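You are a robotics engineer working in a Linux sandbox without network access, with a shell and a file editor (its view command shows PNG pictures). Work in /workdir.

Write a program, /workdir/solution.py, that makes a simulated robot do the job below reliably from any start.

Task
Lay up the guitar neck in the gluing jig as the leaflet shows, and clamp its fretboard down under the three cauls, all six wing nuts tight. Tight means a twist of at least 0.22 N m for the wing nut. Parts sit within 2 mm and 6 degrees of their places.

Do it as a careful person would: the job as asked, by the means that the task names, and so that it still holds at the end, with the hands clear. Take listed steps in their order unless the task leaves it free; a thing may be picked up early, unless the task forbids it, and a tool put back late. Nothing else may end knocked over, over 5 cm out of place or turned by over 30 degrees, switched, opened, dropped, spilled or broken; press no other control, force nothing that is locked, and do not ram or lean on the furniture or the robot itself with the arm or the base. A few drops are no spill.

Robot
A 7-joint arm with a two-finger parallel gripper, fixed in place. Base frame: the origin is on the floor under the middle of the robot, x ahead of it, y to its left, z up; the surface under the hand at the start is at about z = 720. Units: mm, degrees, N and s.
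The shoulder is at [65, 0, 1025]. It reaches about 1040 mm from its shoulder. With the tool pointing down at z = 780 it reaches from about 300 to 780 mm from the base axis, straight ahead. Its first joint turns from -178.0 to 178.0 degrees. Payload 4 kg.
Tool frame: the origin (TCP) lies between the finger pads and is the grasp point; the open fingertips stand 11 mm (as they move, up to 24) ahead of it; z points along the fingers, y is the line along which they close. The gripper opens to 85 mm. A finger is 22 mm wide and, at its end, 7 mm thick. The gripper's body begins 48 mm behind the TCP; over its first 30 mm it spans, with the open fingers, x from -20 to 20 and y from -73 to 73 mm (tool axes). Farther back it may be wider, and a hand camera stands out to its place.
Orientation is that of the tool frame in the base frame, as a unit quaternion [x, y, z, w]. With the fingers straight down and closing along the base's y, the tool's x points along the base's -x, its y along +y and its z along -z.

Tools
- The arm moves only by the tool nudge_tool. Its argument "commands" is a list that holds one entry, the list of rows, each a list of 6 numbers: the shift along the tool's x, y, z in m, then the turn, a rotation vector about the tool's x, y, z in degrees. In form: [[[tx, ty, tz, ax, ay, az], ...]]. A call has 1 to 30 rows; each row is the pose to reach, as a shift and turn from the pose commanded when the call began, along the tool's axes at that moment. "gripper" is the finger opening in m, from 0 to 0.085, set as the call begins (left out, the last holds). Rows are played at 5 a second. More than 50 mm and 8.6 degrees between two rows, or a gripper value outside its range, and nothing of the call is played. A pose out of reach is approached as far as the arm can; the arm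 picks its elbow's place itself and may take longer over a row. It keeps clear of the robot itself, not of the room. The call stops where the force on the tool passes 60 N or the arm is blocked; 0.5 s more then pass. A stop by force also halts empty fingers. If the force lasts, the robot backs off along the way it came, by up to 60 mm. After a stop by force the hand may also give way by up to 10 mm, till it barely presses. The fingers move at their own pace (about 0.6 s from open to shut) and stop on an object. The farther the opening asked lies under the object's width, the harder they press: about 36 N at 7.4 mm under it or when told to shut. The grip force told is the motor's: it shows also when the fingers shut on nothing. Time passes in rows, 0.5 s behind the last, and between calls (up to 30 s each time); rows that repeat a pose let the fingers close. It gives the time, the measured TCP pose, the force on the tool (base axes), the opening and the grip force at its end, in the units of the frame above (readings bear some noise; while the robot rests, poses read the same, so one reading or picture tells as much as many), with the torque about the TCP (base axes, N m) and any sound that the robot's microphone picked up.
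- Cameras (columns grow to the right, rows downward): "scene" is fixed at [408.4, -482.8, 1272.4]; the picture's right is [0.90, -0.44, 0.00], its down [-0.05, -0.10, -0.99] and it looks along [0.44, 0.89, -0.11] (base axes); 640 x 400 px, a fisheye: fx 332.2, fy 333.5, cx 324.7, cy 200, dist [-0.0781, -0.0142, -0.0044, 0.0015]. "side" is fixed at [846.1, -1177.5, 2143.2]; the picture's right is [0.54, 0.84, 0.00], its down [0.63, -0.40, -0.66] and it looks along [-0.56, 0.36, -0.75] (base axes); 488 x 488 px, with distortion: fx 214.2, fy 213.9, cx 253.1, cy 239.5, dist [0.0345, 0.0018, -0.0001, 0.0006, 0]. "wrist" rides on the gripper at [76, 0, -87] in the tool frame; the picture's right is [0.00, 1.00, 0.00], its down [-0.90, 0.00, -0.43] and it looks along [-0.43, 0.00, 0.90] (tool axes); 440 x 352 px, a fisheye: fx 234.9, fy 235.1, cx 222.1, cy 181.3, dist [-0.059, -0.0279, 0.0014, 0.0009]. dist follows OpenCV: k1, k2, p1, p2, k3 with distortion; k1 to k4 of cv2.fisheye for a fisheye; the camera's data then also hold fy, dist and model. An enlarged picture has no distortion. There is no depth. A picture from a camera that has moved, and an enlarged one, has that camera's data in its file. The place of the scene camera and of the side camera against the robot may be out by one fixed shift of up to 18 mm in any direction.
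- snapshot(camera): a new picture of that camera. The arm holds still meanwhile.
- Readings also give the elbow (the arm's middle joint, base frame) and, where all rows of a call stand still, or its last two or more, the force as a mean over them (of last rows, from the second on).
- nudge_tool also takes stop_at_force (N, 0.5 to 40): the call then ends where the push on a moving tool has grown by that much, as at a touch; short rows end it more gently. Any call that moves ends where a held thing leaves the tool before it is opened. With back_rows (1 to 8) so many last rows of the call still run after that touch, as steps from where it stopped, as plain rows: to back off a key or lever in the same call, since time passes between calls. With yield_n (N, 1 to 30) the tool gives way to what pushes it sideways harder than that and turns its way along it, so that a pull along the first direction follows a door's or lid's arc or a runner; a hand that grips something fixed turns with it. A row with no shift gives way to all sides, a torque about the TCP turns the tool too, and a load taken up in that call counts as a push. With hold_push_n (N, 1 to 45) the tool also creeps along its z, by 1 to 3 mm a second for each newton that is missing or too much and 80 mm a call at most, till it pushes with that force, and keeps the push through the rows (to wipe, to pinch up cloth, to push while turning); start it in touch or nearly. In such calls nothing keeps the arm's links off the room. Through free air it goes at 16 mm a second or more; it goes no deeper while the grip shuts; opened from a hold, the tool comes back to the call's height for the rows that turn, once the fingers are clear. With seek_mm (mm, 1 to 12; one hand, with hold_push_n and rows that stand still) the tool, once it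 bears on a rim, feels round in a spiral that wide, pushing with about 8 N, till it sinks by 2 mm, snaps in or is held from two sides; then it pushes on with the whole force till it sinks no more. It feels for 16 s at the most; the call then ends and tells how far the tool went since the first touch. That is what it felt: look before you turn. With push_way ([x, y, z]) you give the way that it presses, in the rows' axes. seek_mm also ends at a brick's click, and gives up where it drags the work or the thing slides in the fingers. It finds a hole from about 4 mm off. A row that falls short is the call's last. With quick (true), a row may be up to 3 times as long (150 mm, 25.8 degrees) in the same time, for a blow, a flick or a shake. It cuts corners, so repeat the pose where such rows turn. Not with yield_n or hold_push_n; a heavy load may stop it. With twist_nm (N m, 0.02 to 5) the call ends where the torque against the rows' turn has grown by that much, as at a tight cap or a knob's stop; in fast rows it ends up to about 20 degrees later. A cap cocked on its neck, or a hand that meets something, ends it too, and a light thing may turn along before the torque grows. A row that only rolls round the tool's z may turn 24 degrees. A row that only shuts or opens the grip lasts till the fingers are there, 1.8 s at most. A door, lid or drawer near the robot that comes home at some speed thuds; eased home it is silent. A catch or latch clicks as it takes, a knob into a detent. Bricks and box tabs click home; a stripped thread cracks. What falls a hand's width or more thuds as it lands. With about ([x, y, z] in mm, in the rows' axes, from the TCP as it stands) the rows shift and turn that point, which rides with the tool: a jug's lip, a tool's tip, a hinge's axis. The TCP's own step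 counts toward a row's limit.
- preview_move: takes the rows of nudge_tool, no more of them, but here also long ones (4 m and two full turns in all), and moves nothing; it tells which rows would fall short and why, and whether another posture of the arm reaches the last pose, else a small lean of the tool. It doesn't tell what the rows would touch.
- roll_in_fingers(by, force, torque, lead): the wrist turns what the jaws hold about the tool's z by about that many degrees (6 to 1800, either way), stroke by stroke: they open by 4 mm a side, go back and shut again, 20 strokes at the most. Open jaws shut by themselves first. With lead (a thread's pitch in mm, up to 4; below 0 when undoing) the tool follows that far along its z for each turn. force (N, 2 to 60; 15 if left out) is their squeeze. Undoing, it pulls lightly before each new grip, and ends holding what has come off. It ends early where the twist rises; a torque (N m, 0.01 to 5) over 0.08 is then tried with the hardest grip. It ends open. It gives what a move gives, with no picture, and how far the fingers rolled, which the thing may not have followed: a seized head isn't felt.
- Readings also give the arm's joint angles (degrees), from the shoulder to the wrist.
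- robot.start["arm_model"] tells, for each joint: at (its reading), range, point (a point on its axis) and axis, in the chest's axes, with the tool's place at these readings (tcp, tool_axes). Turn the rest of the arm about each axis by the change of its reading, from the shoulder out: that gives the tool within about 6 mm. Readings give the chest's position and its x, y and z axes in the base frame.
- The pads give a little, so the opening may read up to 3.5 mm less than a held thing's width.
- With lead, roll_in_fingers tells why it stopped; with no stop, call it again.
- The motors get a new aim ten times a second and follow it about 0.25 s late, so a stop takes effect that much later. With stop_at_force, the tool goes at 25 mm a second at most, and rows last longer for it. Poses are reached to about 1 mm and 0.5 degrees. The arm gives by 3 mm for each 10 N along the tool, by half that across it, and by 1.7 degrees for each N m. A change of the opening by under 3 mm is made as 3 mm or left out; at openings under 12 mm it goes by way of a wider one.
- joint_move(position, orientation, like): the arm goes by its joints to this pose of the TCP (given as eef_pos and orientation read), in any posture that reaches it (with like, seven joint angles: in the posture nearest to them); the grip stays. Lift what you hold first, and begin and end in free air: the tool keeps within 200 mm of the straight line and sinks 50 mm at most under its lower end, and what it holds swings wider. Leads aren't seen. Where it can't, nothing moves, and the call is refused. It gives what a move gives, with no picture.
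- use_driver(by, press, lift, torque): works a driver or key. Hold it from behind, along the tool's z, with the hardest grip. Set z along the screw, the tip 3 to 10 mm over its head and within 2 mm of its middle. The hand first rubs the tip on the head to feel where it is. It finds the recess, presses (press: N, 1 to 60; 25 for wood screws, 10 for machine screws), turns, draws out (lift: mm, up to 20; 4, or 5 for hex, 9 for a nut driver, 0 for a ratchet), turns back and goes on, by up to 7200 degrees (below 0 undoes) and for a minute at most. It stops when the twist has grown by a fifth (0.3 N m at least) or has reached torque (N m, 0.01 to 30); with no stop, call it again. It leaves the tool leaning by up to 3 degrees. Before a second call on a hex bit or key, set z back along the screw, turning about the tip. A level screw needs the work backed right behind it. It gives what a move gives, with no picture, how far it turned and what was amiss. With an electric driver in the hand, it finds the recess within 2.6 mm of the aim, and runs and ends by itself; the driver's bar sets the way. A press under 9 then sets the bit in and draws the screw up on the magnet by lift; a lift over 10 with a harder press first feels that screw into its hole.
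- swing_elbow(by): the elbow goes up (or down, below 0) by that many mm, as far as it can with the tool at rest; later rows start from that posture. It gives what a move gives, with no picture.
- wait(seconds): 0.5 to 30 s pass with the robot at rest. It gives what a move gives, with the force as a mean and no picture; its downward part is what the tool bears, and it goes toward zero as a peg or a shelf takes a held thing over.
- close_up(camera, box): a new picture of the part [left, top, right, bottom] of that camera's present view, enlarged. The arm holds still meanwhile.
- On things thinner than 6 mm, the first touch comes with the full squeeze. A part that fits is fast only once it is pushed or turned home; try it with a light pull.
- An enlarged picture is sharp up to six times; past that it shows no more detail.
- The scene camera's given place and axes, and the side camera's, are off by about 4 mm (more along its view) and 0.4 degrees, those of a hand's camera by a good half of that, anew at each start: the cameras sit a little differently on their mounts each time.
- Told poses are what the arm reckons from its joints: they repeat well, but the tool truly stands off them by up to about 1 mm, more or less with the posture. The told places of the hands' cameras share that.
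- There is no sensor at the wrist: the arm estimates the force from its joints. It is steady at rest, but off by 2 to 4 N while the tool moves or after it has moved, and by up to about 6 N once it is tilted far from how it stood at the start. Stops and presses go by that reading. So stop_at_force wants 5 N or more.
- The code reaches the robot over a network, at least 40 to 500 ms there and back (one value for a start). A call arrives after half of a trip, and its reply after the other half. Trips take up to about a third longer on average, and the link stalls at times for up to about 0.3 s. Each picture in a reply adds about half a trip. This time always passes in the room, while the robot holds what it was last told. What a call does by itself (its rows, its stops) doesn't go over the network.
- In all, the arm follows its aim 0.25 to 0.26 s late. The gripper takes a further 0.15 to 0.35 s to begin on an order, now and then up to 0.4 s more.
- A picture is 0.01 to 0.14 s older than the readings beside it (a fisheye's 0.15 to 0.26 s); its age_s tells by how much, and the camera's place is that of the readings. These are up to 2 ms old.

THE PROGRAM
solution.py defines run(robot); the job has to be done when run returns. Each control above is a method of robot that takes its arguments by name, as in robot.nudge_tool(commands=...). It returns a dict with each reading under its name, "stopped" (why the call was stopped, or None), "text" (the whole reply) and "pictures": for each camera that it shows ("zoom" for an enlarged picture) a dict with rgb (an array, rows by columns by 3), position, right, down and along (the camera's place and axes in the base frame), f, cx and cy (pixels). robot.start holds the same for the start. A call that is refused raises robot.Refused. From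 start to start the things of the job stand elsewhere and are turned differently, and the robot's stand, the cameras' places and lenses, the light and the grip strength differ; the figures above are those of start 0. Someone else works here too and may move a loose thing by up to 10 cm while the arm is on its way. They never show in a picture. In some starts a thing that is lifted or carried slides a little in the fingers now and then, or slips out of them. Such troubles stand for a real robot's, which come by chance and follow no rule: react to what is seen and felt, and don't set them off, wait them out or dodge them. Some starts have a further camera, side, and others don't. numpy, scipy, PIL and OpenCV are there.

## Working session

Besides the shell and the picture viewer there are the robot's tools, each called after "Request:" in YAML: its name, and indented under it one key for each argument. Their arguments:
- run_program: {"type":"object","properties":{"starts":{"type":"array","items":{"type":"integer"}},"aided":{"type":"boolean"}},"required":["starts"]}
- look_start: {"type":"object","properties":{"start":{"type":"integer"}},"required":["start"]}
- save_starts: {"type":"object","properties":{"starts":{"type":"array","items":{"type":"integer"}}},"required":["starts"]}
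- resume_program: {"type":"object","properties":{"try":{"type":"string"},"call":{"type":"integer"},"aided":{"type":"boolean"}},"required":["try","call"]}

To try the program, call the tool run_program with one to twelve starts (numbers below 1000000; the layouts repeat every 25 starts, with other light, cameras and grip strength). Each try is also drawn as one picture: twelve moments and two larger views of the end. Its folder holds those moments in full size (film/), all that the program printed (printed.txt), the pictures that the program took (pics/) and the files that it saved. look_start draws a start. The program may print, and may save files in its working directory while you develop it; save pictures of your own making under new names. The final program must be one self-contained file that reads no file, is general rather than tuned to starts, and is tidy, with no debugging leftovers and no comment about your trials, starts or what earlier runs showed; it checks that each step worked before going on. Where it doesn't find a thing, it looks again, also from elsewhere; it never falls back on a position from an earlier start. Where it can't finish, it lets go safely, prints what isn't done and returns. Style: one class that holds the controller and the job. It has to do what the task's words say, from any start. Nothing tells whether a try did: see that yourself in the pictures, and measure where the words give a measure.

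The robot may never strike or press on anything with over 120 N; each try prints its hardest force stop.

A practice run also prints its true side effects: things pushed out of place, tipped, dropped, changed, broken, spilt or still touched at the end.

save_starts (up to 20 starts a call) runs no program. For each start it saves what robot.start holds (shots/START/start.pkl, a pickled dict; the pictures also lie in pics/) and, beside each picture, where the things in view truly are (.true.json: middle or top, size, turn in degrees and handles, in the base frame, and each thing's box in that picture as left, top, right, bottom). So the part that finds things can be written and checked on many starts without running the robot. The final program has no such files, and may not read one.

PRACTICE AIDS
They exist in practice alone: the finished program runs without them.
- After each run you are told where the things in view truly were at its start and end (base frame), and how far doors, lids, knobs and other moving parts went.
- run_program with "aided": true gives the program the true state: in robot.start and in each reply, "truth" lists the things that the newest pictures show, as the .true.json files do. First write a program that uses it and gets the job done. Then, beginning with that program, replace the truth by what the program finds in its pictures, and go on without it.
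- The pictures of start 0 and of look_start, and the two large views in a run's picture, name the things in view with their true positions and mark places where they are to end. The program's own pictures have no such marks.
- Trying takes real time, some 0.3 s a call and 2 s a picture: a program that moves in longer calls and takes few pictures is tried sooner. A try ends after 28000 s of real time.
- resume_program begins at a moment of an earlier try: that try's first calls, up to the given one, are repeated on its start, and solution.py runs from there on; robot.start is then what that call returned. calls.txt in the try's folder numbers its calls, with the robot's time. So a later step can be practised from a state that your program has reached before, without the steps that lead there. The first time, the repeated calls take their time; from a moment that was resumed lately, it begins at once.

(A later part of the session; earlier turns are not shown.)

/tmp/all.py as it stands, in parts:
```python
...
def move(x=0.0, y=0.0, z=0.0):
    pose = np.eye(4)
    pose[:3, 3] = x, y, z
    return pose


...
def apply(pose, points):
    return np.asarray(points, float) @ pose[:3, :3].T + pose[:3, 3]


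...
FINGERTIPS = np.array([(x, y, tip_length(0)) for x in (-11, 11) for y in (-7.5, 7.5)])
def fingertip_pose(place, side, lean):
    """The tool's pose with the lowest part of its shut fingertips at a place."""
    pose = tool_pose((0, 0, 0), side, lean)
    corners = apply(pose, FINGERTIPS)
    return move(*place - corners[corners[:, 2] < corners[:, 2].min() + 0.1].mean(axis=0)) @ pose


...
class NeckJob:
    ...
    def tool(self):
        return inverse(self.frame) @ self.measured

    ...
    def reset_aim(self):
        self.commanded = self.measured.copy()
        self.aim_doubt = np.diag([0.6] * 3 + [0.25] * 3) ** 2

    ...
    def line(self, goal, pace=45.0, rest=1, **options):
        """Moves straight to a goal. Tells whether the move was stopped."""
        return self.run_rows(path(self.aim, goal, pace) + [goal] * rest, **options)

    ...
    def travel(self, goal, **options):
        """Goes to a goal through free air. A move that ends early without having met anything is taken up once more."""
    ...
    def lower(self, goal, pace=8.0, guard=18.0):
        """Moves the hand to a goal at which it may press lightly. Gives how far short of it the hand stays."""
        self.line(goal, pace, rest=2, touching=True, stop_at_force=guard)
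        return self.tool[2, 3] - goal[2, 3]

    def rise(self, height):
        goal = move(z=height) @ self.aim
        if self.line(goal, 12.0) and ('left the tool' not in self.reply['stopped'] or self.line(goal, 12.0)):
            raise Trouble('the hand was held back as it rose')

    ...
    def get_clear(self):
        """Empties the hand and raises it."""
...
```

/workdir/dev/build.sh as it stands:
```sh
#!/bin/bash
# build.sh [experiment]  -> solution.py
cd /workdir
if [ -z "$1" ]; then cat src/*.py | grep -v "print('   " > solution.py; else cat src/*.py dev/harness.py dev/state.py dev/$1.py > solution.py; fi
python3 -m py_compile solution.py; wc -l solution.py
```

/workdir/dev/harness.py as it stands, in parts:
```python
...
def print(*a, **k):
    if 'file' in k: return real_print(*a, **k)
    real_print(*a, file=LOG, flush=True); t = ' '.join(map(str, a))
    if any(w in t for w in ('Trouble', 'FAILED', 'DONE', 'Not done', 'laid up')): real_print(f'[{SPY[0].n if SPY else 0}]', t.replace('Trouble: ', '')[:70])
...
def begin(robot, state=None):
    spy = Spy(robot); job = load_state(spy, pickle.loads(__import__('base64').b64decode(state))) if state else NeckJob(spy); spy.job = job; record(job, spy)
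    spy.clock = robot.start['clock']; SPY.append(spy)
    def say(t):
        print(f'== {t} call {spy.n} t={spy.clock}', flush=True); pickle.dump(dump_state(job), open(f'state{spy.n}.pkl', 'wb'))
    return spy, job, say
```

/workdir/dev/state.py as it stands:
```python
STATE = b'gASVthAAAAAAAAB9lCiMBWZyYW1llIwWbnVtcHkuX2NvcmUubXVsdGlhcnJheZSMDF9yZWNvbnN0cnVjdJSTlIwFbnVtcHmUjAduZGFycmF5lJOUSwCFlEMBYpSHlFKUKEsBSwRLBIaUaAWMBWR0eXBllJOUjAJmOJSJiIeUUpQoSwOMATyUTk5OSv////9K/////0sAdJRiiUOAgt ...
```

View /workdir/runs/063_start161/film.png

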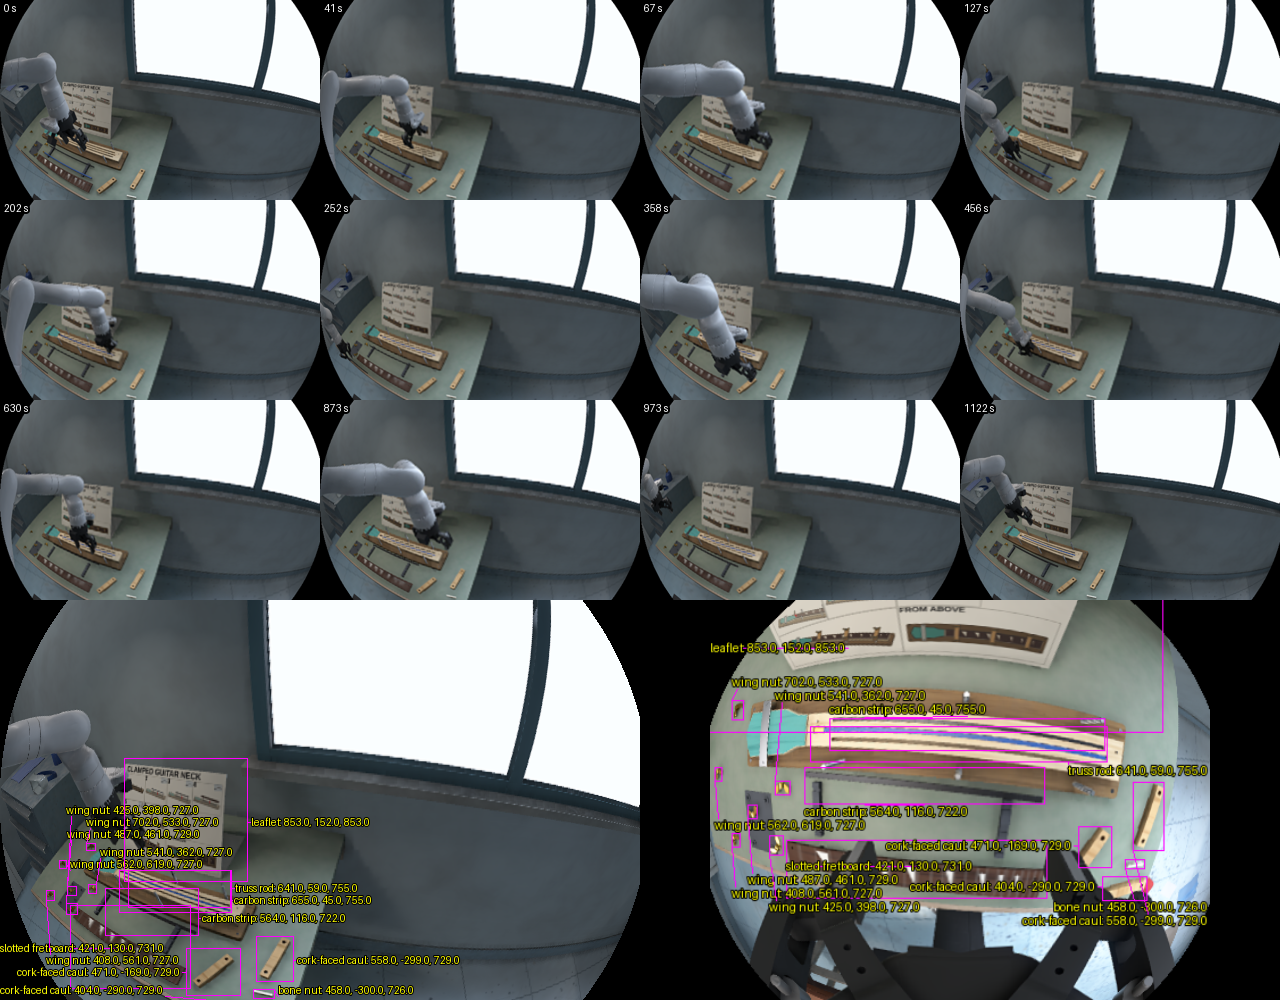

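```bash
cd /workdir; cat src/a_head.py | sed -n 1,60p; cat src/b_world.py
```

```text
"""Lays up a guitar neck in its gluing jig and clamps the fretboard under three cauls.

Lengths are in mm, angles in degrees, poses are 4 x 4 matrices. The jig's frame has its origin on
the bench between the middle studs, x toward the heel, y toward the leaflet and z up. Once the jig
is found, all poses are in that frame.
"""
from contextlib import suppress
from functools import lru_cache, partial
from itertools import product
from types import SimpleNamespace

import cv2
import numpy as np
from scipy import ndimage
from scipy.spatial.transform import Rotation

BENCH_Z = 720.0
TRAVEL_Z = 135.0
ATTEMPTS = 8

# The jig.
BASE_TOP, NECK_TOP, HEAD_TOP, BOARD_TOP, CAUL_TOP, STUD_TOP = 16.0, 40.0, 41.0, 46.0, 65.0, 80.0
BASE_X, BASE_Y = (-405.5, 250.0), 61.0
NECK_X = (-221.35, 236.85)
CAUL_X, STUD_Y = (-170.0, 0.0, 170.0), 47.0
STUDS = [(x, y) for x in CAUL_X for y in (-STUD_Y, STUD_Y)]
HEADSTOCK = [(-228.9, 22.6), (-247.3, 24.2), (-274.7, 34.7), (-370.9, 38.7), (-381.6, 20.4), (-387.2, 0.0)]

# The wing nuts: the height of a nut's foot where the thread begins, the fingers' opening astride its wings,
# and the twists in N m at which running down and tightening end.
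THREAD_TOP, PITCH, FORK, ROLL_LIMIT = 72.4, 1.25, 19.0, 135.0
RUNNING_TWIST, TIGHT_TWIST = 0.35, 0.6

RACK_TOP, RACK_TEETH = 13.0, ((-177.0, -172.5), (-156.5, -138.5), (-122.5, -104.5), (-87.5, -82.0))
BENCH = (-675.0, 423.0, -290.0, 300.0)
LEAFLET = (-310.0, 250.0, 85.0)
CABINET_X = -665.0
MAP_CORNER, MAP_SIZE = np.array([-900.0, -500.0]), (900, 1500)
MARGINS, MARGIN_COSTS = (6, 4, 2, 1), np.array([0, 0.25, 1, 2.5])

# Colours, as the logarithm of red, green and blue over the bench's.
COLOURS = {'bench': (0.0, 0.0, 0.0), 'teal': (-0.3, 0.17, 0.24), 'cream': (0.35, 0.2, 0.13),
           'brown': (-0.11, -0.37, -0.56)}


def move(x=0.0, y=0.0, z=0.0):
    pose = np.eye(4)
    pose[:3, 3] = x, y, z
    return pose


def turn(x=0.0, y=0.0, z=0.0):
    """The pose that turns by a rotation vector."""
    pose = np.eye(4)
    pose[:3, :3] = cv2.Rodrigues(np.radians([x, y, z]))[0]
    return pose


def from_step(step):
    return move(*step[:3]) @ turn(*step[3:])
def fixtures():
    """The outlines and heights of what is fixed on the bench."""
    shapes = [(rectangle(*BASE_X, -BASE_Y, BASE_Y), BASE_TOP), (rectangle(-336, -315, -BASE_Y, BASE_Y), 44),
              (HEADSTOCK + [(x, -y) for x, y in HEADSTOCK[::-1]], HEAD_TOP), (neck_rim(), NECK_TOP),
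              (rectangle(-438.7, -346.3, -240.7, -112.7), 2), (rectangle(-900, CABINET_X, -250, 400), 300)]
    shapes += [(circle(x, y, 4), STUD_TOP) for x, y in STUDS]
    shapes += [(circle(x, y, radius), top) for x in (-424.6, -360) for y in (-128, -177, -226.6)
               for radius, top in ((7, 4), (3, 8))]
    shapes += [(rectangle(x - 8, x + 8, -252, -82), 8) for x in (-225.5, 75)] + [(rectangle(-225.5, 75, -227, -213), 3)]
    shapes += [(rectangle(x - 8, x + 8, *tooth), RACK_TOP) for x in (-225.5, 75) for tooth in RACK_TEETH]
    return shapes + [(rectangle(*LEAFLET[:2], LEAFLET[2] + back, 400), 15 + 1.4 * back) for back in range(0, 200, 10)]


def height_map(parts):
    """The height of the fixtures and of some parts, for each square millimetre of the bench."""
    shapes = fixtures()
    for corners in (apply(part.pose, piece) for part in parts for piece in part.kind.pieces):
        shapes.append((cv2.convexHull(corners[:, :2].astype(np.float32))[:, 0], corners[:, 2].max()))
    heights = np.zeros(MAP_SIZE, np.float32)
    for outline, top in sorted(shapes, key=lambda shape: shape[1]):
        cv2.fillPoly(heights, [np.round((outline - MAP_CORNER) * 16).astype(np.int32)], float(top), shift=4)
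    return heights


def height_at(heights, points):
    cells = np.clip(np.round(points[..., :2] - MAP_CORNER).astype(int), 0, np.subtract(MAP_SIZE[::-1], 1))
    return heights[..., cells[..., 1], cells[..., 0]]


def seated(part, heights):
    """The pose in which a part would rest on what is under it. A bar or a caul may slope."""
    sort, axes, pose = part.kind, level_axes(part), part.pose
    rest = max(sort.rests, key=lambda rest: rest[2, :3] @ pose[2, :3])
    if sort.long or sort is CAUL:
        along = np.arange(3, sort.size[0] - 2) - sort.size[0] / 2
        profile = height_at(heights, apply(axes, grid(along, np.array([-0.2, 0.2]) * sort.size[1]))).max(axis=0)
        slopes = np.linspace(-1, 1, 501) * (0.25 if sort.long else 0.6)
        levels = (profile - slopes[:, None] * along).max(axis=1)
        slope = turn(y=-heading((1, slopes[levels.argmin()])))
        return move(z=levels.min() - axes[2, 3]) @ axes @ slope @ resting(sort, rest, 0, 0, 0, 0)
    if sort is not NUT or upright(part):
        pose = axes @ rest @ move(*-sort.middle)
    skin = apply(pose, sort.skin)
    return move(z=np.percentile(height_at(heights, skin) - skin[:, 2], 99.5)) @ pose


def widened(heights):
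    """A height map for each margin, with everything on it wider by that margin."""
    return np.array([cv2.dilate(heights, cv2.getStructuringElement(cv2.MORPH_ELLIPSE, (2 * margin + 1,) * 2))
                     for margin in MARGINS])


@lru_cache(maxsize=None)
def hand_points(narrow, wide):
    """Points on the hand's outside, while its fingers go from one opening to another."""
    rings = []
    for opening in (narrow, wide):
        slices = np.array(hand_slices(opening))[::-1]
        for z in slices[-1, 0] - np.r_[0:24:3, 24:70:6]:
            half, inner, outer = (np.interp(z, slices[:, 0], column) for column in slices.T[1:])
            rings += [marks(rectangle(-half, half, sign * inner, sign * outer), z, 3.0) for sign in (-1, 1)]
    reach = min(wide / 2 + 38, 73)
    solids = [(rectangle(-20, 20, -reach, reach), -48, -78), (circle(0, 0, 46), -78, -360),
              (rectangle(58, 93, -16, 16), -79, -120), (rectangle(40, 90, -46, 46), -135, -185),
              (rectangle(-72, -37, -22, 22), -110, -165)]
    rings += [marks(outline, z, 7.0) for outline, front, back in solids
              for z in np.linspace(front, back, (front - back) // 12 + 2)]
    return np.concatenate(rings)[:, 0]


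FINGERTIPS = np.array([(x, y, tip_length(0)) for x in (-11, 11) for y in (-7.5, 7.5)])


def fingertip_pose(place, side, lean):
    """The tool's pose with the lowest part of its shut fingertips at a place."""
    pose = tool_pose((0, 0, 0), side, lean)
    corners = apply(pose, FINGERTIPS)
    return move(*place - corners[corners[:, 2] < corners[:, 2].min() + 0.1].mean(axis=0)) @ pose


def grasp_poses(part, closings):
    """Poses of the hand round a part, with the fingers closing at some angles to the part's y."""
    sort = part.kind
    lying_nut = sort is NUT and not upright(part)
    bite = 30 if lying_nut else 6 if sort is CAUL and not upright(part) else sort.bite
    if sort.long and not upright(part):
        yield from diagonal_grasps(part)
    leans = (0, -10, 10, -20, 20, -30, 30, -40, 40, 50, 60) if sort in (NUT, BONE) else (0, -8, 8, -16, 16, -25, 25)
    for closing, offset in product(closings, sort.offsets):
        axes = level_axes(part) @ turn(z=closing)
        skin = apply(inverse(axes) @ part.pose, sort.skin)
        middle = offset + (apply(inverse(axes) @ part.pose, WING_TIPS)[0] if lying_nut and not closing else 0)
        between = skin[abs(skin[:, 0] - middle) < 11]
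        if not len(between):
            continue
        low, high = between.min(axis=0), between.max(axis=0)
        for side, lean in product((0, 180), leans):
            pose = tool_pose((0, 0, 0), side, lean)
            width = high[1] - low[1]
            tips = apply(pose, [(x, y * width / 2, tip_length(width)) for x in (-11, 11) for y in (-1, 1)])
            x, y, _ = tips.mean(axis=0)
            if lean:
                x = tips[tips[:, 2].argmin(), 0] + np.sign(pose[0, 2]) * np.clip(80 / abs(lean), 1.5, 11)
            depth = max(high[2] - (30 if closing else bite), low[2] + 0.4)
            pose = axes @ move(middle - x, (low[1] + high[1]) / 2 - y, depth - tips[:, 2].min()) @ pose
            cost = abs(lean) / 30 + abs(offset - sort.offsets[0]) / min(sort.size[0], 80) + bool(closing % 90)
            cost += 2 * (lying_nut and not closing and rolled(part))
            yield SimpleNamespace(pose=pose, width=width, cost=cost, closing=closing, offset=offset,
                                  square=closing in ((0, 90) if sort is BONE else (0,)))


def diagonal_grasps(bar):
    """Poses of the hand, rolled to one side, that pinch a flat-lying bar by two opposite edges."""
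    width = np.linalg.norm(bar.kind.size[1:])
    for offset, side, roll in product(bar.kind.offsets[:3], (0, 180), (-45, 45, -40, 40, -35, 35)):
        pose = level_axes(bar) @ tool_pose((offset, 0, 0), side) @ turn(x=roll) @ move(z=5.5 - tip_length(width))
        cost = (50 - abs(roll)) / 8 + abs(offset) / 80
        yield SimpleNamespace(pose=pose, width=width, cost=cost, closing=0, offset=offset, square=True)


def pinch(part, pose, width):
    """How the pads of a hand at a pose meet a part: its width between them, and how far within their
    rims it touches. That depth is 0 where the two touches do not face each other."""
    skin = apply(inverse(pose) @ part.pose, part.kind.skin)
    within = np.minimum(11 - abs(skin[:, 0]), tip_length(width) - skin[:, 2])
    if (within > 1).sum() < 4:
        return width, 0.0
    low, high = skin[within > 0, 1].min(), skin[within > 0, 1].max()
    sides = [(abs(skin[:, 1] - y) < 1) & (within > 0.8) for y in (low, high)]
    if not all(side.any() for side in sides) or abs(low + high) > 4 or high - low < 4:
        return width, 0.0
    skew = np.linalg.norm(skin[sides[0], None, ::2] - skin[sides[1], ::2], axis=-1).min()
    return high - low, min(within[side].max() for side in sides) * (skew < 0.37 * (high - low))


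def fork_play(opening):
    """How far fingers astride a wing nut turn before they meet its wings."""
    return heading((11, opening / 2)) - 7.5


def search(spacing, reach, yaw=0.0):
    """Offsets in x, y and yaw round an aim, the nearest first."""
    steps = range(-4, 5)
    offsets = [(spacing * (i + j / 2), spacing * j * 0.866, yaw * k)
               for i, j, k in product(steps, steps, (0, -1, 1) if yaw else (0,))]
    distance = [np.linalg.norm([x, y, spacing * 1.2 * bool(turned)]) for x, y, turned in offsets]
    return [offsets[index] for index in np.argsort(distance, kind='stable') if distance[index] <= reach]
```

```bash
cd /workdir; cat src/b_shapes.py; cat dev/t64.py; cat dev/t63.py
```

```text
def prism(outline, bottom, top):
    return np.array([(x, y, z) for z in (bottom, top) for x, y in outline], float)


def rectangle(x0, x1, y0, y1):
    return [(x0, y0), (x1, y0), (x1, y1), (x0, y1)]


def circle(x, y, radius, corners=16):
    angles = np.arange(corners) * 2 * np.pi / corners
    return list(zip(x + radius * np.cos(angles), y + radius * np.sin(angles)))


def marks(chain, z=None, spacing=2.0, closed=True):
    """Points along a chain of corners, each with a second one just ahead. The inside is on the left."""
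    corners = np.array([(x, y, z) for x, y in chain]) if z is not None else chain
    pairs = []
    for a, b in zip(corners, np.roll(corners, -1, axis=0)[:len(corners) - (not closed)]):
        length = np.linalg.norm(b - a) + 1e-9
        count = int(np.ceil(length / spacing))
        points = a + (b - a) * (np.arange(count)[:, None] + 0.5) / count
        pairs.append(np.stack([points, points + (b - a) / length * 0.1], axis=1))
    return np.concatenate(pairs)


def neck_rim():
    head, heel = NECK_X
    return [(x, sign * (26.7 + 0.0132 * x)) for x, sign in ((head, -1), (heel, -1), (heel, 1), (head, 1))]


def neck_marks():
    """The edges of the bare neck's bright top."""
    half = [(-214.65, 5.05), (-193.85, 5.05), (-193.85, 3.43), (208.05, 3.43)]
    chains = [neck_rim(), half + [(x, -y) for x, y in half[::-1]]]
    chains += [rectangle(-180.9, 200.85, y - 2.73, y + 2.73)[::-1] for y in (-14, 14)]
    pairs = np.concatenate([marks(chain, NECK_TOP, 1.0) for chain in chains])
    across = abs(pairs[:, 1, 1] - pairs[:, 0, 1]) > 0.05
    return pairs[across | (np.arange(len(pairs)) % 6 == 0)]


def hand_slices(opening):
    """A finger's cross-sections from its tip back: z, half width, inner and outer y."""
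    tip, inner = tip_length(opening), opening / 2
    return [(tip - back, half, inner, inner + thick) for back, half, thick in
            ((0, 11, 7.5), (14, 11, 7.5), (24, 14, 16), (43, 16, 31), (62, 20, 32))]


def block(length, width, bottom, top):
    return prism(rectangle(-length / 2, length / 2, -width / 2, width / 2), bottom, top)


def wing_nut_pieces():
    outline = [(6.3, 9.0), (7.0, 1.75), (13.0, 4.3), (18.6, 11.7), (18.9, 16.9), (15.4, 20.0), (10.1, 17.0)]
    wings = [np.array([(x, sign * y, z) for x in (-1.5, 1.5) for y, z in outline]) for sign in (-1, 1)]
    return [prism(circle(0, 0, 7.25), 0, 9)] + wings


def kind(name, count, pieces, rests, bite, offsets=(0,), faces=False):
    """A sort of part: its convex pieces, and the turns in which it may lie.

    The fingers close along its y, at one of the offsets from its middle, with their tips as far under
    its top as the bite. Where faces is set, pictures show the upper face better than the whole outline.
    """
    corners = np.vstack(pieces)
    skin = np.vstack([marks(ring, spacing=1.0)[:, 0] for piece in pieces for ring in np.split(piece, 2)])
    size = np.ptp(corners, axis=0)
    return SimpleNamespace(name=name, count=count, pieces=pieces, corners=corners, skin=skin, size=size,
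                           middle=corners.min(axis=0) + size / 2, rests=[turn(*rest) for rest in rests],
                           long=size[0] > 200, bite=bite, offsets=offsets, faces=faces)


ROD = kind('truss rod', 1, [block(402, 6.2, 0, 9)], [(0, 0, 0), (90, 0, 0)], 6.0, (-20, -35, -50, 0, 25, 45))
STRIP = kind('carbon strip', 2, [block(380, 4.9, 0, 9)], [(0, 0, 0), (90, 0, 0)], 6.0, (0, -20, 20, -38, 38, -60, 60),
             faces=True)
BOARD = kind('fretboard', 1, [prism([(-229, -22), (229, -28), (229, 28), (-229, 22)], 0, 6)], [(0, 0, 0)], 4.8,
             (12, 20, 28, 40, -36, -50))
BONE = kind('bone nut', 1, [block(44, 6, 0, 12)], [(0, 0, 0), (90, 0, 0)], 5.0, (0, -4, 4, -8, 8, -11, 11, -13, 13),
            faces=True)
CAUL = kind('caul', 3, [block(118, 22, 3, 19), block(64, 22, 0, 3)], [(roll, 0, 0) for roll in (0, 90, -90, 180)], 11.0,
            (0, -10, 10, -25, 25, -40, 40), faces=True)
NUT = kind('wing nut', 6, wing_nut_pieces(), [(0, 90, 0), (0, 118, 0), (0, 0, 0)], 13.0, (0, -4, 4, -8, 8))
WING_TIPS, ON_WING_TIPS = (0, 0, 14), NUT.rests[1]
KINDS = (BOARD, ROD, STRIP, CAUL, NUT, BONE)


def ramp(values, low, high):
    return np.clip((values - low) / (high - low), 0, 1)


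def band(values, low, start, end, high):
    """1 from a start to an end, falling to 0 at a low and a high."""
    return ramp(values, low, start) * ramp(-values, -high, -end)


def likeness(sort, light, red, yellow):
    """How much pixels look like a part, from their brightness, red over green and green over blue."""
    if sort is ROD:
        return ramp(-yellow, 0.14, 0.48)
    if sort is STRIP:
        grey = band(red, -0.05, 0.0, 0.18, 0.26) * band(yellow, -0.35, -0.24, -0.04, 0.03)
        return ramp(red - yellow, 0.04, 0.16) * grey * ramp(-light, -0.25, 0.15)
    if sort is BOARD:
        return ramp(red, 0.06, 0.28) * ramp(-yellow, -0.17, -0.08)
    if sort is BONE:
        return ramp(light + red, 0.03, 0.42) * ramp(-yellow, -0.14, -0.04) * band(red, -0.1, 0.02, 0.35, 0.5)
    if sort is CAUL:
        warm = ramp(np.minimum(red + yellow / 2, 4 * red + 0.15), 0.03, 0.22)
        return ramp(light + red, -0.1, 0.35) * warm * ramp(-yellow, -0.5, -0.35)
    return ramp(yellow, 0.2, 0.5)


def shown_pieces(sort, pose):
    """The pieces whose outline a picture from above shows."""
    if not sort.faces:
        return sort.pieces
    axis = abs(pose[2, :3]).argmax()
    up = np.eye(3)[axis] * np.sign(pose[2, axis])
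    faces = [piece[piece @ up > (sort.corners @ up).max() - 4] for piece in sort.pieces]
    return [face for face in faces if len(face)]


def silhouette(pieces, view, pose):
    """Marks round the outline of convex pieces that stand at a pose before the camera."""
    pixels = [to_pixels(view.picture, apply(pose, piece)).astype(np.float32) for piece in pieces]
    orders = [cv2.convexHull(corners, clockwise=True, returnPoints=False).ravel() for corners in pixels]
    spacing = 1.0 if np.ptp(pieces[0], axis=0).max() < 60 else 2.0
    outline = []
    for index, (piece, order) in enumerate(zip(pieces, orders)):
        pairs = marks(piece[order], spacing=spacing)
        for other in range(len(pieces)):
            if other != index:
                hull = pixels[other][orders[other]]
                places = to_pixels(view.picture, apply(pose, pairs[:, 0]))
                pairs = pairs[np.array([cv2.pointPolygonTest(hull, tuple(place), True) < -2 for place in places], bool)]
        outline.append(pairs)
    return np.concatenate(outline)


def resting(sort, rest, x, y, yaw, floor):
    """The pose of a part that lies with its middle over a place."""
    pose = turn(z=yaw) @ rest @ move(*-sort.middle)
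    return move(x, y, floor - apply(pose, sort.corners)[:, 2].min()) @ pose


def centre(part):
    return apply(part.pose, part.kind.middle)


def bottom(part):
    return apply(part.pose, part.kind.corners)[:, 2].min()


def top_of(part):
    return apply(part.pose, part.kind.corners)[:, 2].max()


def upright(part):
    return part.pose[2, 2] > 0.9


def rolled(nut):
    return abs(nut.pose[2, 1]) > 0.14 and not upright(nut)


def level_axes(part):
    """Axes in a part's middle with z up, and x along a bar or y along a wing nut's wings."""
    yaw = heading(part.pose[:3, 1]) - 90 if part.kind is NUT else heading(part.pose[:3, 0])
    return move(*centre(part)) @ turn(z=yaw)


def ring_templates(mask, gap, width, yaw=None):
    """Filters that give the mean inside a mask less the mean in a ring round it.

    With the yaw of an oblong mask, there is one for the ring's two short ends and one for its long sides.
    """
    distance = ndimage.distance_transform_edt(~mask)
    zones = [(distance > gap) & (distance <= gap + width)]
    if yaw is not None:
        span = np.arange(len(mask)) - len(mask) // 2
        across = abs(apply(turn(z=-yaw), grid(span, span))[..., 1])
        ends = across <= across[mask].max()
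        zones = [zones[0] & ends, zones[0] & ~ends]
    return [(mask / mask.sum() - zone / zone.sum()).astype(np.float32) for zone in zones]


def covers(part, points, margin):
    """Which points lie within a part's outline from above, widened by a margin."""
    axes = level_axes(part)
    extent = abs(apply(inverse(axes) @ part.pose, part.kind.corners)[:, :2]).max(axis=0)
    return (abs(apply(inverse(axes), points)[..., :2]) < extent + margin).all(axis=-1)


def on_jig(points):
    return (points[..., 0] > BASE_X[0]) & (points[..., 0] < BASE_X[1]) & (abs(points[..., 1]) < BASE_Y)


def on_bench(points, margin):
    """Which points lie over the bench, widened by a margin, but not over the leaflet."""
    x, y = points[..., 0], points[..., 1]
    leaflet = (y > LEAFLET[2]) & (x > LEAFLET[0]) & (x < LEAFLET[1])
    return (x > BENCH[0] - margin) & (x < BENCH[1] + margin) & (y > BENCH[2] - margin) & (y < BENCH[3]) & ~leaflet


from off import *
for run in ('062_start162','062_start169','062_start164'):
    ns=sorted(int(f.split('state')[-1][:-4]) for f in glob.glob(f'/workdir/runs/{run}/state*.pkl'))
    j=from_state(run,ns[2]); part=[p for p in j.parts if p.kind is STRIP and not p.placed][0]
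    for y in (-76,-76.5,-77,-77.5,-78):
        part.pose=resting(STRIP,STRIP.rests[1],-40,y,0.05,0); G=j.free_grasps(part); P=j.plan_aside(part,5)
        print(run,y,len(G),[(round(g.cost,1),g.offset,round(g.opening,1),round(apply(g.pose,(0,0,tip_length(9)))[2],1)) for g in G[:3]],P and round(P.cost,1))
obst=j.obstacles(part); part.pose=resting(STRIP,STRIP.rests[1],-40,-77,0.05,0)
g=[g for g in grasp_poses(part,(0,)) if abs(g.pose[2,2])>0.999][0]
pts=apply(g.pose,hand_points(9,12)); hr=np.clip(pts[:,2]-pts[:,2].min()-15,0,5); need=height_at(obst,pts)[3]-pts[:,2]+hr
print(np.unique(np.c_[pts[need>0][:,1:],need[need>0]].round(1),axis=0))
# synthetic coverage: a bar dropped parallel to the jig
from off import *
from multiprocessing import Pool
import time
def one(a):
    run,sort,rest,x,y=a; sort=BYNAME[sort]
    ns=sorted(int(f.split('state')[-1][:-4]) for f in glob.glob(f'/workdir/runs/{run}/state*.pkl'))
    j=from_state(run,ns[{ROD:1,STRIP:2,BOARD:3}.get(sort,0)] if False else ns[1 if sort is ROD else 2 if sort is STRIP else 3])
    part=[p for p in j.parts if p.kind is sort and (not p.placed or sort is ROD)][0]; part.placed=False
    part.pose=resting(sort,sort.rests[rest],x,y,0.05,0); H=height_map([p for p in j.parts if p is not part])
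    hs=height_at(H,apply(part.pose,sort.skin)); lo=np.percentile(hs,10)
    part.pose=move(z=hs.max())@part.pose
    if hs.max()>45 or (abs(y)<75 and hs.max()>lo+2): return None
    seat=move(10,-14,31) if sort is STRIP else move(5.7,0,31) if sort is ROD else move(8,0,40); goals=[seat,seat@turn(z=180)] if sort is STRIP else [seat]
    chain=[]; t=time.time(); z=hs.max()
    for moved in range(6):
        if upright(part):
            plan=j.plan(part,[g for g in j.free_grasps(part) if g.square and not g.closing],goals,7 if sort is not BOARD else 0)
            if plan and (plan.cost<4.5 or moved): chain.append('go'); break
        plan=j.plan_aside(part,4.5+moved); push=not plan and True and j.plan_push(part)
        if push:
            j.failed.append(push[0]); d=(push[1]-push[0])[:3,3]; chain.append('drag %d,%d'%tuple(d[:2].round()))
            for k in range(4*int(np.linalg.norm(d))):
                nxt=move(*d/np.linalg.norm(d)/4)@part.pose; sk=apply(nxt,sort.skin)
                if (height_at(H,sk)>sk[:,2]+1).any(): break
                part.pose=nxt
            if height_at(H,centre(part))==0 and bottom(part)>15: part.pose=seated(part,H)
        elif plan: chain.append('aside'); break
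        else: chain.append('STUCK'); break
    return run[-2:],sort.name[:4],rest,x,y,int(z),chain,round(time.time()-t)
runs=sys.argv[1].split(','); ys=eval(sys.argv[3])
A=[(run,s,rest,-40,y) for run in runs for s in sys.argv[2].split(',') for rest in range(len(BYNAME[s].rests)) for y in ys]
with Pool(2) as P:
    last=None
    for r in P.imap(one,A):
        if r:
            if r[:3]!=last: print('\n',r[:3],end=' '); last=r[:3]
            print(f"{r[4]}(z{r[5]}):{'+'.join(r[6])}",end='  ',flush=True)
```

```bash
cd /workdir; cat dev/pics.py dev/t37.py; sed -n 60,146p src/a_head.py | grep -n -A6 "def tip_length"; python3 dev/t37.py 063_start161 261 290 319 322; ls runs/063_start161/film runs/063_start161/pics | head -30
```

```text
import sys,cv2,glob,numpy as np
run=sys.argv[1]; ims=[]; S=int(sys.argv[2])
for c in sys.argv[3:]:
    f=glob.glob(f'/workdir/runs/{run}/pics/{int(c):03d}_*.png')[0]; im=cv2.resize(cv2.imread(f),(S,S),interpolation=cv2.INTER_AREA); cv2.putText(im,c,(5,25),0,0.8,(0,0,255),2); ims.append(im)
k=min(len(ims),1500//S)
while len(ims)%k: ims.append(ims[0]*0)
cv2.imwrite('/tmp/a.png',np.vstack([np.hstack(ims[i:i+k]) for i in range(0,len(ims),k)]))
from off import *
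R=Rec(sys.argv[1]); calls=list(map(int,sys.argv[2:])); ims=[]
for i in R.of('view'):
    if i['call'] in calls:
        v=R.view(i['id']); im=cv2.resize(v.picture['rgb'],(300,300),interpolation=cv2.INTER_AREA); cv2.putText(im,str(i['call']),(5,25),0,0.8,(255,0,0),2); ims.append(im)
while len(ims)>5 and len(ims)%5: ims.append(ims[0]*0)
cv2.imwrite('/tmp/a.png',np.vstack([np.hstack(ims[k:k+5]) for k in range(0,len(ims),5)])[...,::-1])
41:def tip_length(opening):
42-    """How far the fingertips stand ahead of the TCP."""
43-    return 11 + 0.95 * (np.sqrt(57.15 ** 2 - (opening / 2 - 4.9) ** 2) - 43.04)
44-
45-
46-def to_pixels(picture, points):
47-    """The pixels at which points in the camera's own axes show."""
runs/063_start161/film:
00_0s.png
01_41s.png
02_67s.png
03_127s.png
04_202s.png
05_252s.png
06_358s.png
07_456s.png
08_630s.png
09_873s.png
10_973s.png
11_1122s.png

runs/063_start161/pics:
199_zoom.json
199_zoom.png
201_zoom.json
201_zoom.png
203_zoom.json
203_zoom.png
205_zoom.json
205_zoom.png
208_zoom.json
208_zoom.png
210_zoom.json
210_zoom.png
212_zoom.json
212_zoom.png
214_zoom.json
```

View /tmp/a.png

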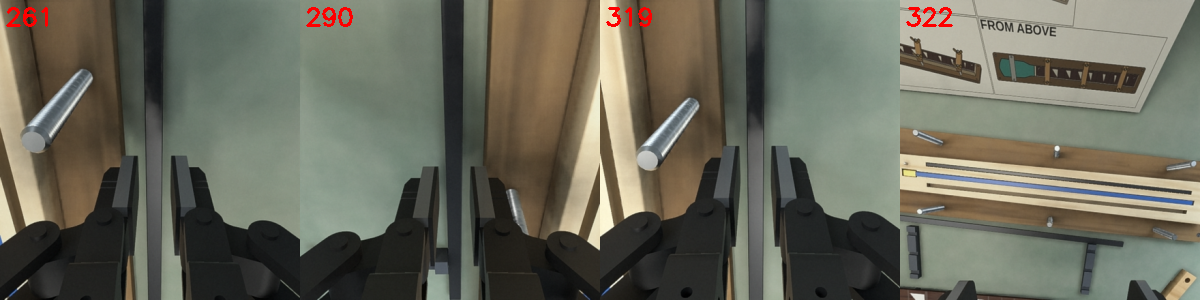

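```bash
cd /workdir; cat > dev/exp_l.py <<'E'
def run(robot):
    spy, job, say = begin(robot, STATE); job.reset_aim()
    try:
        job.get_clear()
        for y in (-55, -64, -66, -67, -68, -69, -70):
            pose = fingertip_pose((-80, y, 16), 0, 0)
            job.travel(move(z=12) @ pose, gripper=0.0); job.lower(move(z=-5) @ pose, 3.0)
            print('DONE top', y, apply(job.tool, FINGERTIPS)[:, 2].min().round(1), job.tool[1, 3].round(1), job.reply['wrist_force']); job.rise(15)
        for z in (11,):
            pose = fingertip_pose((-80, -78, z), 0, 0)
            job.travel(move(z=12) @ pose, gripper=0.0); job.lower(pose, 3.0)
            for y in (-72, -70, -68, -66, -64):
                job.line(fingertip_pose((-80, y, z), 0, 0), 2.0, rest=2, touching=True)
                print('DONE side', z, y, job.tool[1, 3].round(1), job.reply['wrist_force'])
            job.line(pose, 4.0); job.rise(20)
    except Exception: traceback.print_exc(file=__import__('sys').stdout)
E
dev/build.sh exp_l
```

```text
1949 solution.py
```

Request:
resume_program:
  try: "062_start161"
  call: 165
  aided: true

```text
start 161: the program ran to its end; ended at 440 s after 30 calls; force stops 0; side effects: none; picture: runs/064_start161/film.png
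truly, at the start (base frame, mm): truss rod middle [477.0, 130.0, 733.0], turned -90.0 degrees; carbon strip middle [362.0, 398.0, 725.0], turned -89.0 degrees; carbon strip middle [545.0, 130.0, 733.0], turned -90.0 degrees; slotted fretboard middle [421.0, 130.0, 731.0], turned -90.0 degrees; bone nut middle [458.0, -300.0, 726.0], turned -176.0 degrees; cork-faced caul middle [471.0, -169.0, 729.0], turned -116.0 degrees; cork-faced caul middle [404.0, -290.0, 729.0], turned -169.0 degrees; cork-faced caul middle [558.0, -299.0, 729.0], turned 81.0 degrees; wing nut middle [562.0, 619.0, 727.0], turned -67.0 degrees; wing nut middle [487.0, 461.0, 729.0], turned 110.0 degrees; wing nut middle [541.0, 362.0, 727.0], turned -86.0 degrees; wing nut middle [702.0, 533.0, 727.0], turned -52.0 degrees; wing nut middle [408.0, 561.0, 727.0], turned -50.0 degrees; wing nut middle [425.0, 398.0, 727.0], turned 151.0 degrees
truly, at the end (base frame, mm): truss rod middle [641.0, 59.0, 755.0], turned -90.0 degrees; carbon strip middle [655.0, 45.0, 755.0], turned -90.0 degrees; carbon strip middle [576.0, 116.0, 725.0], turned -90.0 degrees; slotted fretboard middle [421.0, 130.0, 731.0], turned -90.0 degrees; bone nut middle [458.0, -300.0, 726.0], turned -176.0 degrees; cork-faced caul middle [471.0, -169.0, 729.0], turned -116.0 degrees; cork-faced caul middle [404.0, -290.0, 729.0], turned -169.0 degrees; cork-faced caul middle [558.0, -299.0, 729.0], turned 81.0 degrees; wing nut middle [562.0, 619.0, 727.0], turned -67.0 degrees; wing nut middle [487.0, 461.0, 729.0], turned 110.0 degrees; wing nut middle [541.0, 362.0, 727.0], turned -86.0 degrees; wing nut middle [408.0, 561.0, 727.0], turned -50.0 degrees; wing nut middle [425.0, 398.0, 727.0], turned 151.0 degrees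; leaflet middle [853.0, 152.0, 853.0], turned -89.0 degrees
[2] DONE top -55 17.8 -54.4 [-3.5, 0.8, 13.9]
[5] DONE top -64 18.0 -64.3 [-0.3, 1.9, 1.2]
[8] DONE top -66 17.6 -65.5 [-4.9, 0.0, 12.1]
[11] DONE top -67 12.6 -67.0 [-2.3, -0.1, 5.3]
[14] DONE top -68 12.2 -68.2 [-1.8, 1.2, 4.6]
[17] DONE top -69 12.1 -68.9 [-0.8, 2.2, 3.5]
[20] DONE top -70 12.0 -69.7 [0.8, 1.9, 3.5]
[24] DONE side 11 -72 -72.5 [-2.4, 1.5, -1.1]
[25] DONE side 11 -70 -71.7 [-4.7, -0.2, 0.7]
[26] DONE side 11 -68 -71.6 [-9.6, -0.3, 3.9]
[27] DONE side 11 -66 -71.5 [-12.8, -0.8, 4.8]
[28] DONE side 11 -64 -71.4 [-16.8, -0.6, 6.2]
```

```bash
cd /workdir; grep -n "BASE_TOP\|BASE_Y\|BASE_X\|hand_slices\|FINGERTIPS\|7\.5" src/*.py | cut -c1-190; cat src/d_jig.py; cat dev/off.py
```

```text
src/a_head.py:22:BASE_TOP, NECK_TOP, HEAD_TOP, BOARD_TOP, CAUL_TOP, STUD_TOP = 16.0, 40.0, 41.0, 46.0, 65.0, 80.0
src/a_head.py:23:BASE_X, BASE_Y = (-405.5, 250.0), 61.0
src/a_head.py:34:RACK_TOP, RACK_TEETH = 13.0, ((-177.0, -172.5), (-156.5, -138.5), (-122.5, -104.5), (-87.5, -82.0))
src/b_shapes.py:41:def hand_slices(opening):
src/b_shapes.py:45:            ((0, 11, 7.5), (14, 11, 7.5), (24, 14, 16), (43, 16, 31), (62, 20, 32))]
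src/b_shapes.py:194:    return (points[..., 0] > BASE_X[0]) & (points[..., 0] < BASE_X[1]) & (abs(points[..., 1]) < BASE_Y)
src/b_world.py:3:    shapes = [(rectangle(*BASE_X, -BASE_Y, BASE_Y), BASE_TOP), (rectangle(-336, -315, -BASE_Y, BASE_Y), 44),
src/b_world.py:58:        slices = np.array(hand_slices(opening))[::-1]
src/b_world.py:71:FINGERTIPS = np.array([(x, y, tip_length(0)) for x in (-11, 11) for y in (-7.5, 7.5)])
src/b_world.py:77:    corners = apply(pose, FINGERTIPS)
src/b_world.py:138:    return heading((11, opening / 2)) - 7.5
src/d_fit.py:5:        finger = np.array([(x * (half + 1.5), y, z + 1.5) for z, half, inner, outer in hand_slices(opening)
src/f_plan.py:112:            rack = [(-147.5, 0), (-113.5, 0), (-154, 0), (-178, -10.5), (-178, 10.5)]
src/f_plan.py:172:            if length > 4 and centre(bar)[0] + way[0] * length < BASE_X[1] - 10:
src/g_handle.py:23:        touched = apply(self.tool, FINGERTIPS)[:, 2].min()
src/h_job.py:86:        bite = sort.size[2] - apply(inverse(self.held.grip), FINGERTIPS)[:, 2].min()
src/i_nuts.py:23:        droop = np.hypot(11, FORK / 2 + 7.5) * np.linalg.norm(base[:2, 2])
    # ------------------------------------------------------------------ finding the jig

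    def match_jig(self, view):
        """The jig's best rough pose in a wide picture, and how well it matches."""
        step = 4.0
        corner = self.camera(view)[:2, 3] - 800
        ground = grid(*(corner + np.arange(0, 1600, step)[:, None]).T, 35)
        top = sample(view.log, self.pixels(view, ground))
        teal = cv2.blur(np.nan_to_num(top[..., 1:].min(axis=-1) - top[..., 0]), (7, 7))[::2, ::2]
        anchors = ground[::2, ::2].reshape(-1, 3)[np.argsort(-teal.ravel())[:500], :2]
        along = np.arange(-215, 235, 15.0)
        patches = [('teal', grid([-375, -360, -345, -305, -290, -275], [-24, -8, 8, 24])),
                   ('cream', grid(along, [-20, 0, 20])), ('brown', grid(along, [-44, 44])),
                   ('brown', grid([-398], [-40, -20, 0, 20, 40])),
                   ('bench', grid(np.arange(-390, 250, 30.0), [-78, 78])),
                   ('bench', grid([-440, -425, 270, 285], [-40, -20, 0, 20, 40]))]
        points = np.vstack([patch.reshape(-1, 3) for _, patch in patches]) + [310, 0, 0]
        wanted = np.vstack([np.tile(COLOURS[name], (patch.size // 3, 1)) for name, patch in patches])
        wanted = wanted - wanted.mean(axis=0)
        wanted -= 0.6 * wanted.mean(axis=-1, keepdims=True)
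        best = -1.0, None
        for yaw in range(0, 360, 2):
            seen = sample(top, (apply(turn(z=yaw), points)[:, :2] + anchors[:, None] - corner) / step)
            inside = np.isfinite(seen)
            seen = np.nan_to_num(seen)
            seen = (seen - seen.sum(axis=1, keepdims=True) / (inside.sum(axis=1, keepdims=True) + 1e-6)) * inside
            seen -= 0.6 * seen.mean(axis=-1, keepdims=True)
            spread = np.sqrt((seen ** 2).sum(axis=(1, 2)) * (wanted ** 2).sum() + 1e-9)
            match = (seen * wanted).sum(axis=(1, 2)) / spread
            if match.max() > best[0]:
                best = match.max(), move(*anchors[match.argmax()]) @ turn(z=yaw) @ move(x=310)
        return best

    def find_jig(self):
        """Looks over the bench from high up until the jig shows."""
        start = self.outward(self.tool[:3, 3])
        found = []
        sides = heading(self.frame[0, :2]) + np.arange(-70, 71, 35)
        for side in sorted(sides, key=lambda side: abs(wrap(side - start))):
            self.travel(self.lookout(side), gripper=0.085)
            found.append(self.match_jig(self.shoot()))
            match, pose = max(found, key=lambda item: item[0])
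            if match > 0.75:
                break
        if match < 0.55:
            raise Trouble('the jig was not found')
        self.frame = self.frame @ pose

    def align_jig(self, views):
        """Shifts the jig's pose to where the neck's edges match the pictures best."""
        pairs = neck_marks()[::2]
        inward = (pairs[:, 1] - pairs[:, 0])[:, [1, 0, 2]] * [-15, 15, 0]
        corner = np.array([-290, -80])
        ground = grid(np.arange(600) + corner[0], np.arange(160) + corner[1], NECK_TOP)
        top = self.from_above([view.log.mean(axis=-1) for view in views], views, ground)
        shifts = grid(np.arange(-34, 35), np.arange(-20, 21)).reshape(-1, 1, 3)
        best = -1.0, None
        for yaw in np.arange(-3, 3.1, 0.25):
            inner, outer = (sample(top, (apply(turn(z=yaw), pairs[:, 0] + sign * inward) + shifts)[..., :2] - corner)
                            for sign in (1, -1))
            match = np.nanmean(np.clip(inner - outer, -0.3, 0.3), axis=1)
            if match.max() > best[0]:
                best = match.max(), move(*shifts[match.argmax(), 0]) @ turn(z=yaw)
        self.frame = self.frame @ best[1]

    def measure_jig(self):
        """Measures the jig's pose and the camera's mount: by pictures from several sides, and by touch."""
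        self.align_jig([self.look((x, -10, 10), 310, 330, side=90) for x in (-150, 150)])
        views = []
        for x, side, lean, distance in ((190, 90, 10, 260), (-195, 90, 10, 260), (-195, 180, 0, 170),
                                        (-195, 0, 20, 170), (0, 90, 0, 170), (190, 0, 0, 170), (190, 180, 20, 170)):
            views.append(self.look((x, 0, NECK_TOP), 130, distance, side, lean))
            if len(views) > 1:
                self.calibrate(views, 1.0)
        heights = [self.feel(x, 0, NECK_TOP, 7) for x in (100, -100)]
        self.frame = self.frame @ move(z=np.mean(heights) - NECK_TOP)
        if self.calibrate(views, 0.01) < 0.7 or np.ptp(heights) > 2:
            raise Trouble('the neck does not show where the jig seemed to be')

import sys,pickle,glob; sys.path.insert(0,'/workdir/dev')
for f in sorted(glob.glob('/workdir/src/*.py')): exec(compile(open(f).read() if False else '', f, 'exec'))
exec(compile(''.join(open(f).read() for f in sorted(glob.glob('/workdir/src/*.py'))),'/tmp/all.py','exec'))
open('/tmp/all.py','w').write(''.join(open(f).read() for f in sorted(glob.glob('/workdir/src/*.py'))))
from data import load, show
from lay import truth, frame
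np.set_printoptions(precision=2,suppress=True,linewidth=170)
def mkjob(n):
    return NeckJob(SimpleNamespace(start=pickle.load(open(f'/workdir/shots/{n%25}/start.pkl','rb'))))
def draw(job,view,P,im=None,col=(255,0,0),z=2):
    im=cv2.resize(view.picture['rgb'],None,fx=z,fy=z,interpolation=cv2.INTER_CUBIC) if im is None else im
    for u,v in job.pixels(view,P):
        if abs(u)<2000 and abs(v)<2000: cv2.circle(im,(int(round((u+.5)*z-.5)),int(round((v+.5)*z-.5))),1 if z>1 else 0,col,-1)
    return im
NAME={'truss rod':ROD,'carbon strip':STRIP,'slotted fretboard':BOARD,'bone nut':BONE,'cork-faced caul':CAUL,'wing nut':NUT}
def bench_col(j,V): j.bench_colour=np.median(np.vstack([v.log[j.bare_bench(v)][::7] for v in V]),axis=0)

BYNAME={k.name:k for k in KINDS}
class Rec:
    def __init__(s,run):
        s.dir=f'/workdir/runs/{run}'; s.n=int(s.dir.split('start')[1]); s.items=[]; f=open(s.dir+'/rec.pkl','rb')
        while True:
            try: s.items.append(pickle.load(f))
            except Exception: break
        s.V={i['id']:i for i in s.items if i['what']=='view'}; s.j=mkjob(s.n); s.j.mount=move(75.5,-.4,-86.8)@move(*-s.j.mount[:3,3])@s.j.mount
    def at(s,i): s.j.frame,s.j.mount_error,s.j.bench_colour=i['frame'],i['err'],i['bench']; return s.j
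    def view(s,k):
        i=s.V[k]; p=dict(i['picture']); p['rgb']=cv2.imdecode(p['rgb'],1); s.j.gap=i['gap']; return s.j.as_view(p)
    def of(s,what,kind=None): return [i for i in s.items if i['what']==what and (kind is None or i.get('kind','').startswith(kind))]
def outline(j,v,p,z=1):
    P=silhouette(shown_pieces(p.kind,p.pose),v,inverse(j.camera(v))@p.pose); return draw(j,v,apply(p.pose,P[:,0]),z=z)
def from_state(run,n=None):
    d=f'/workdir/runs/{run}'; st=int(run.split('start')[1])
    ns=sorted(int(f.split('state')[-1][:-4]) for f in glob.glob(d+'/state*.pkl')); n=n or ns[-1]
    S=pickle.load(open(f'{d}/state{n}.pkl','rb')); j=mkjob(st); vars(j).update(S[0]); j.refuted=[]
    j.parts=[SimpleNamespace(**dict(p,kind=BYNAME[p['kind']])) for p in S[1]]; return j
```

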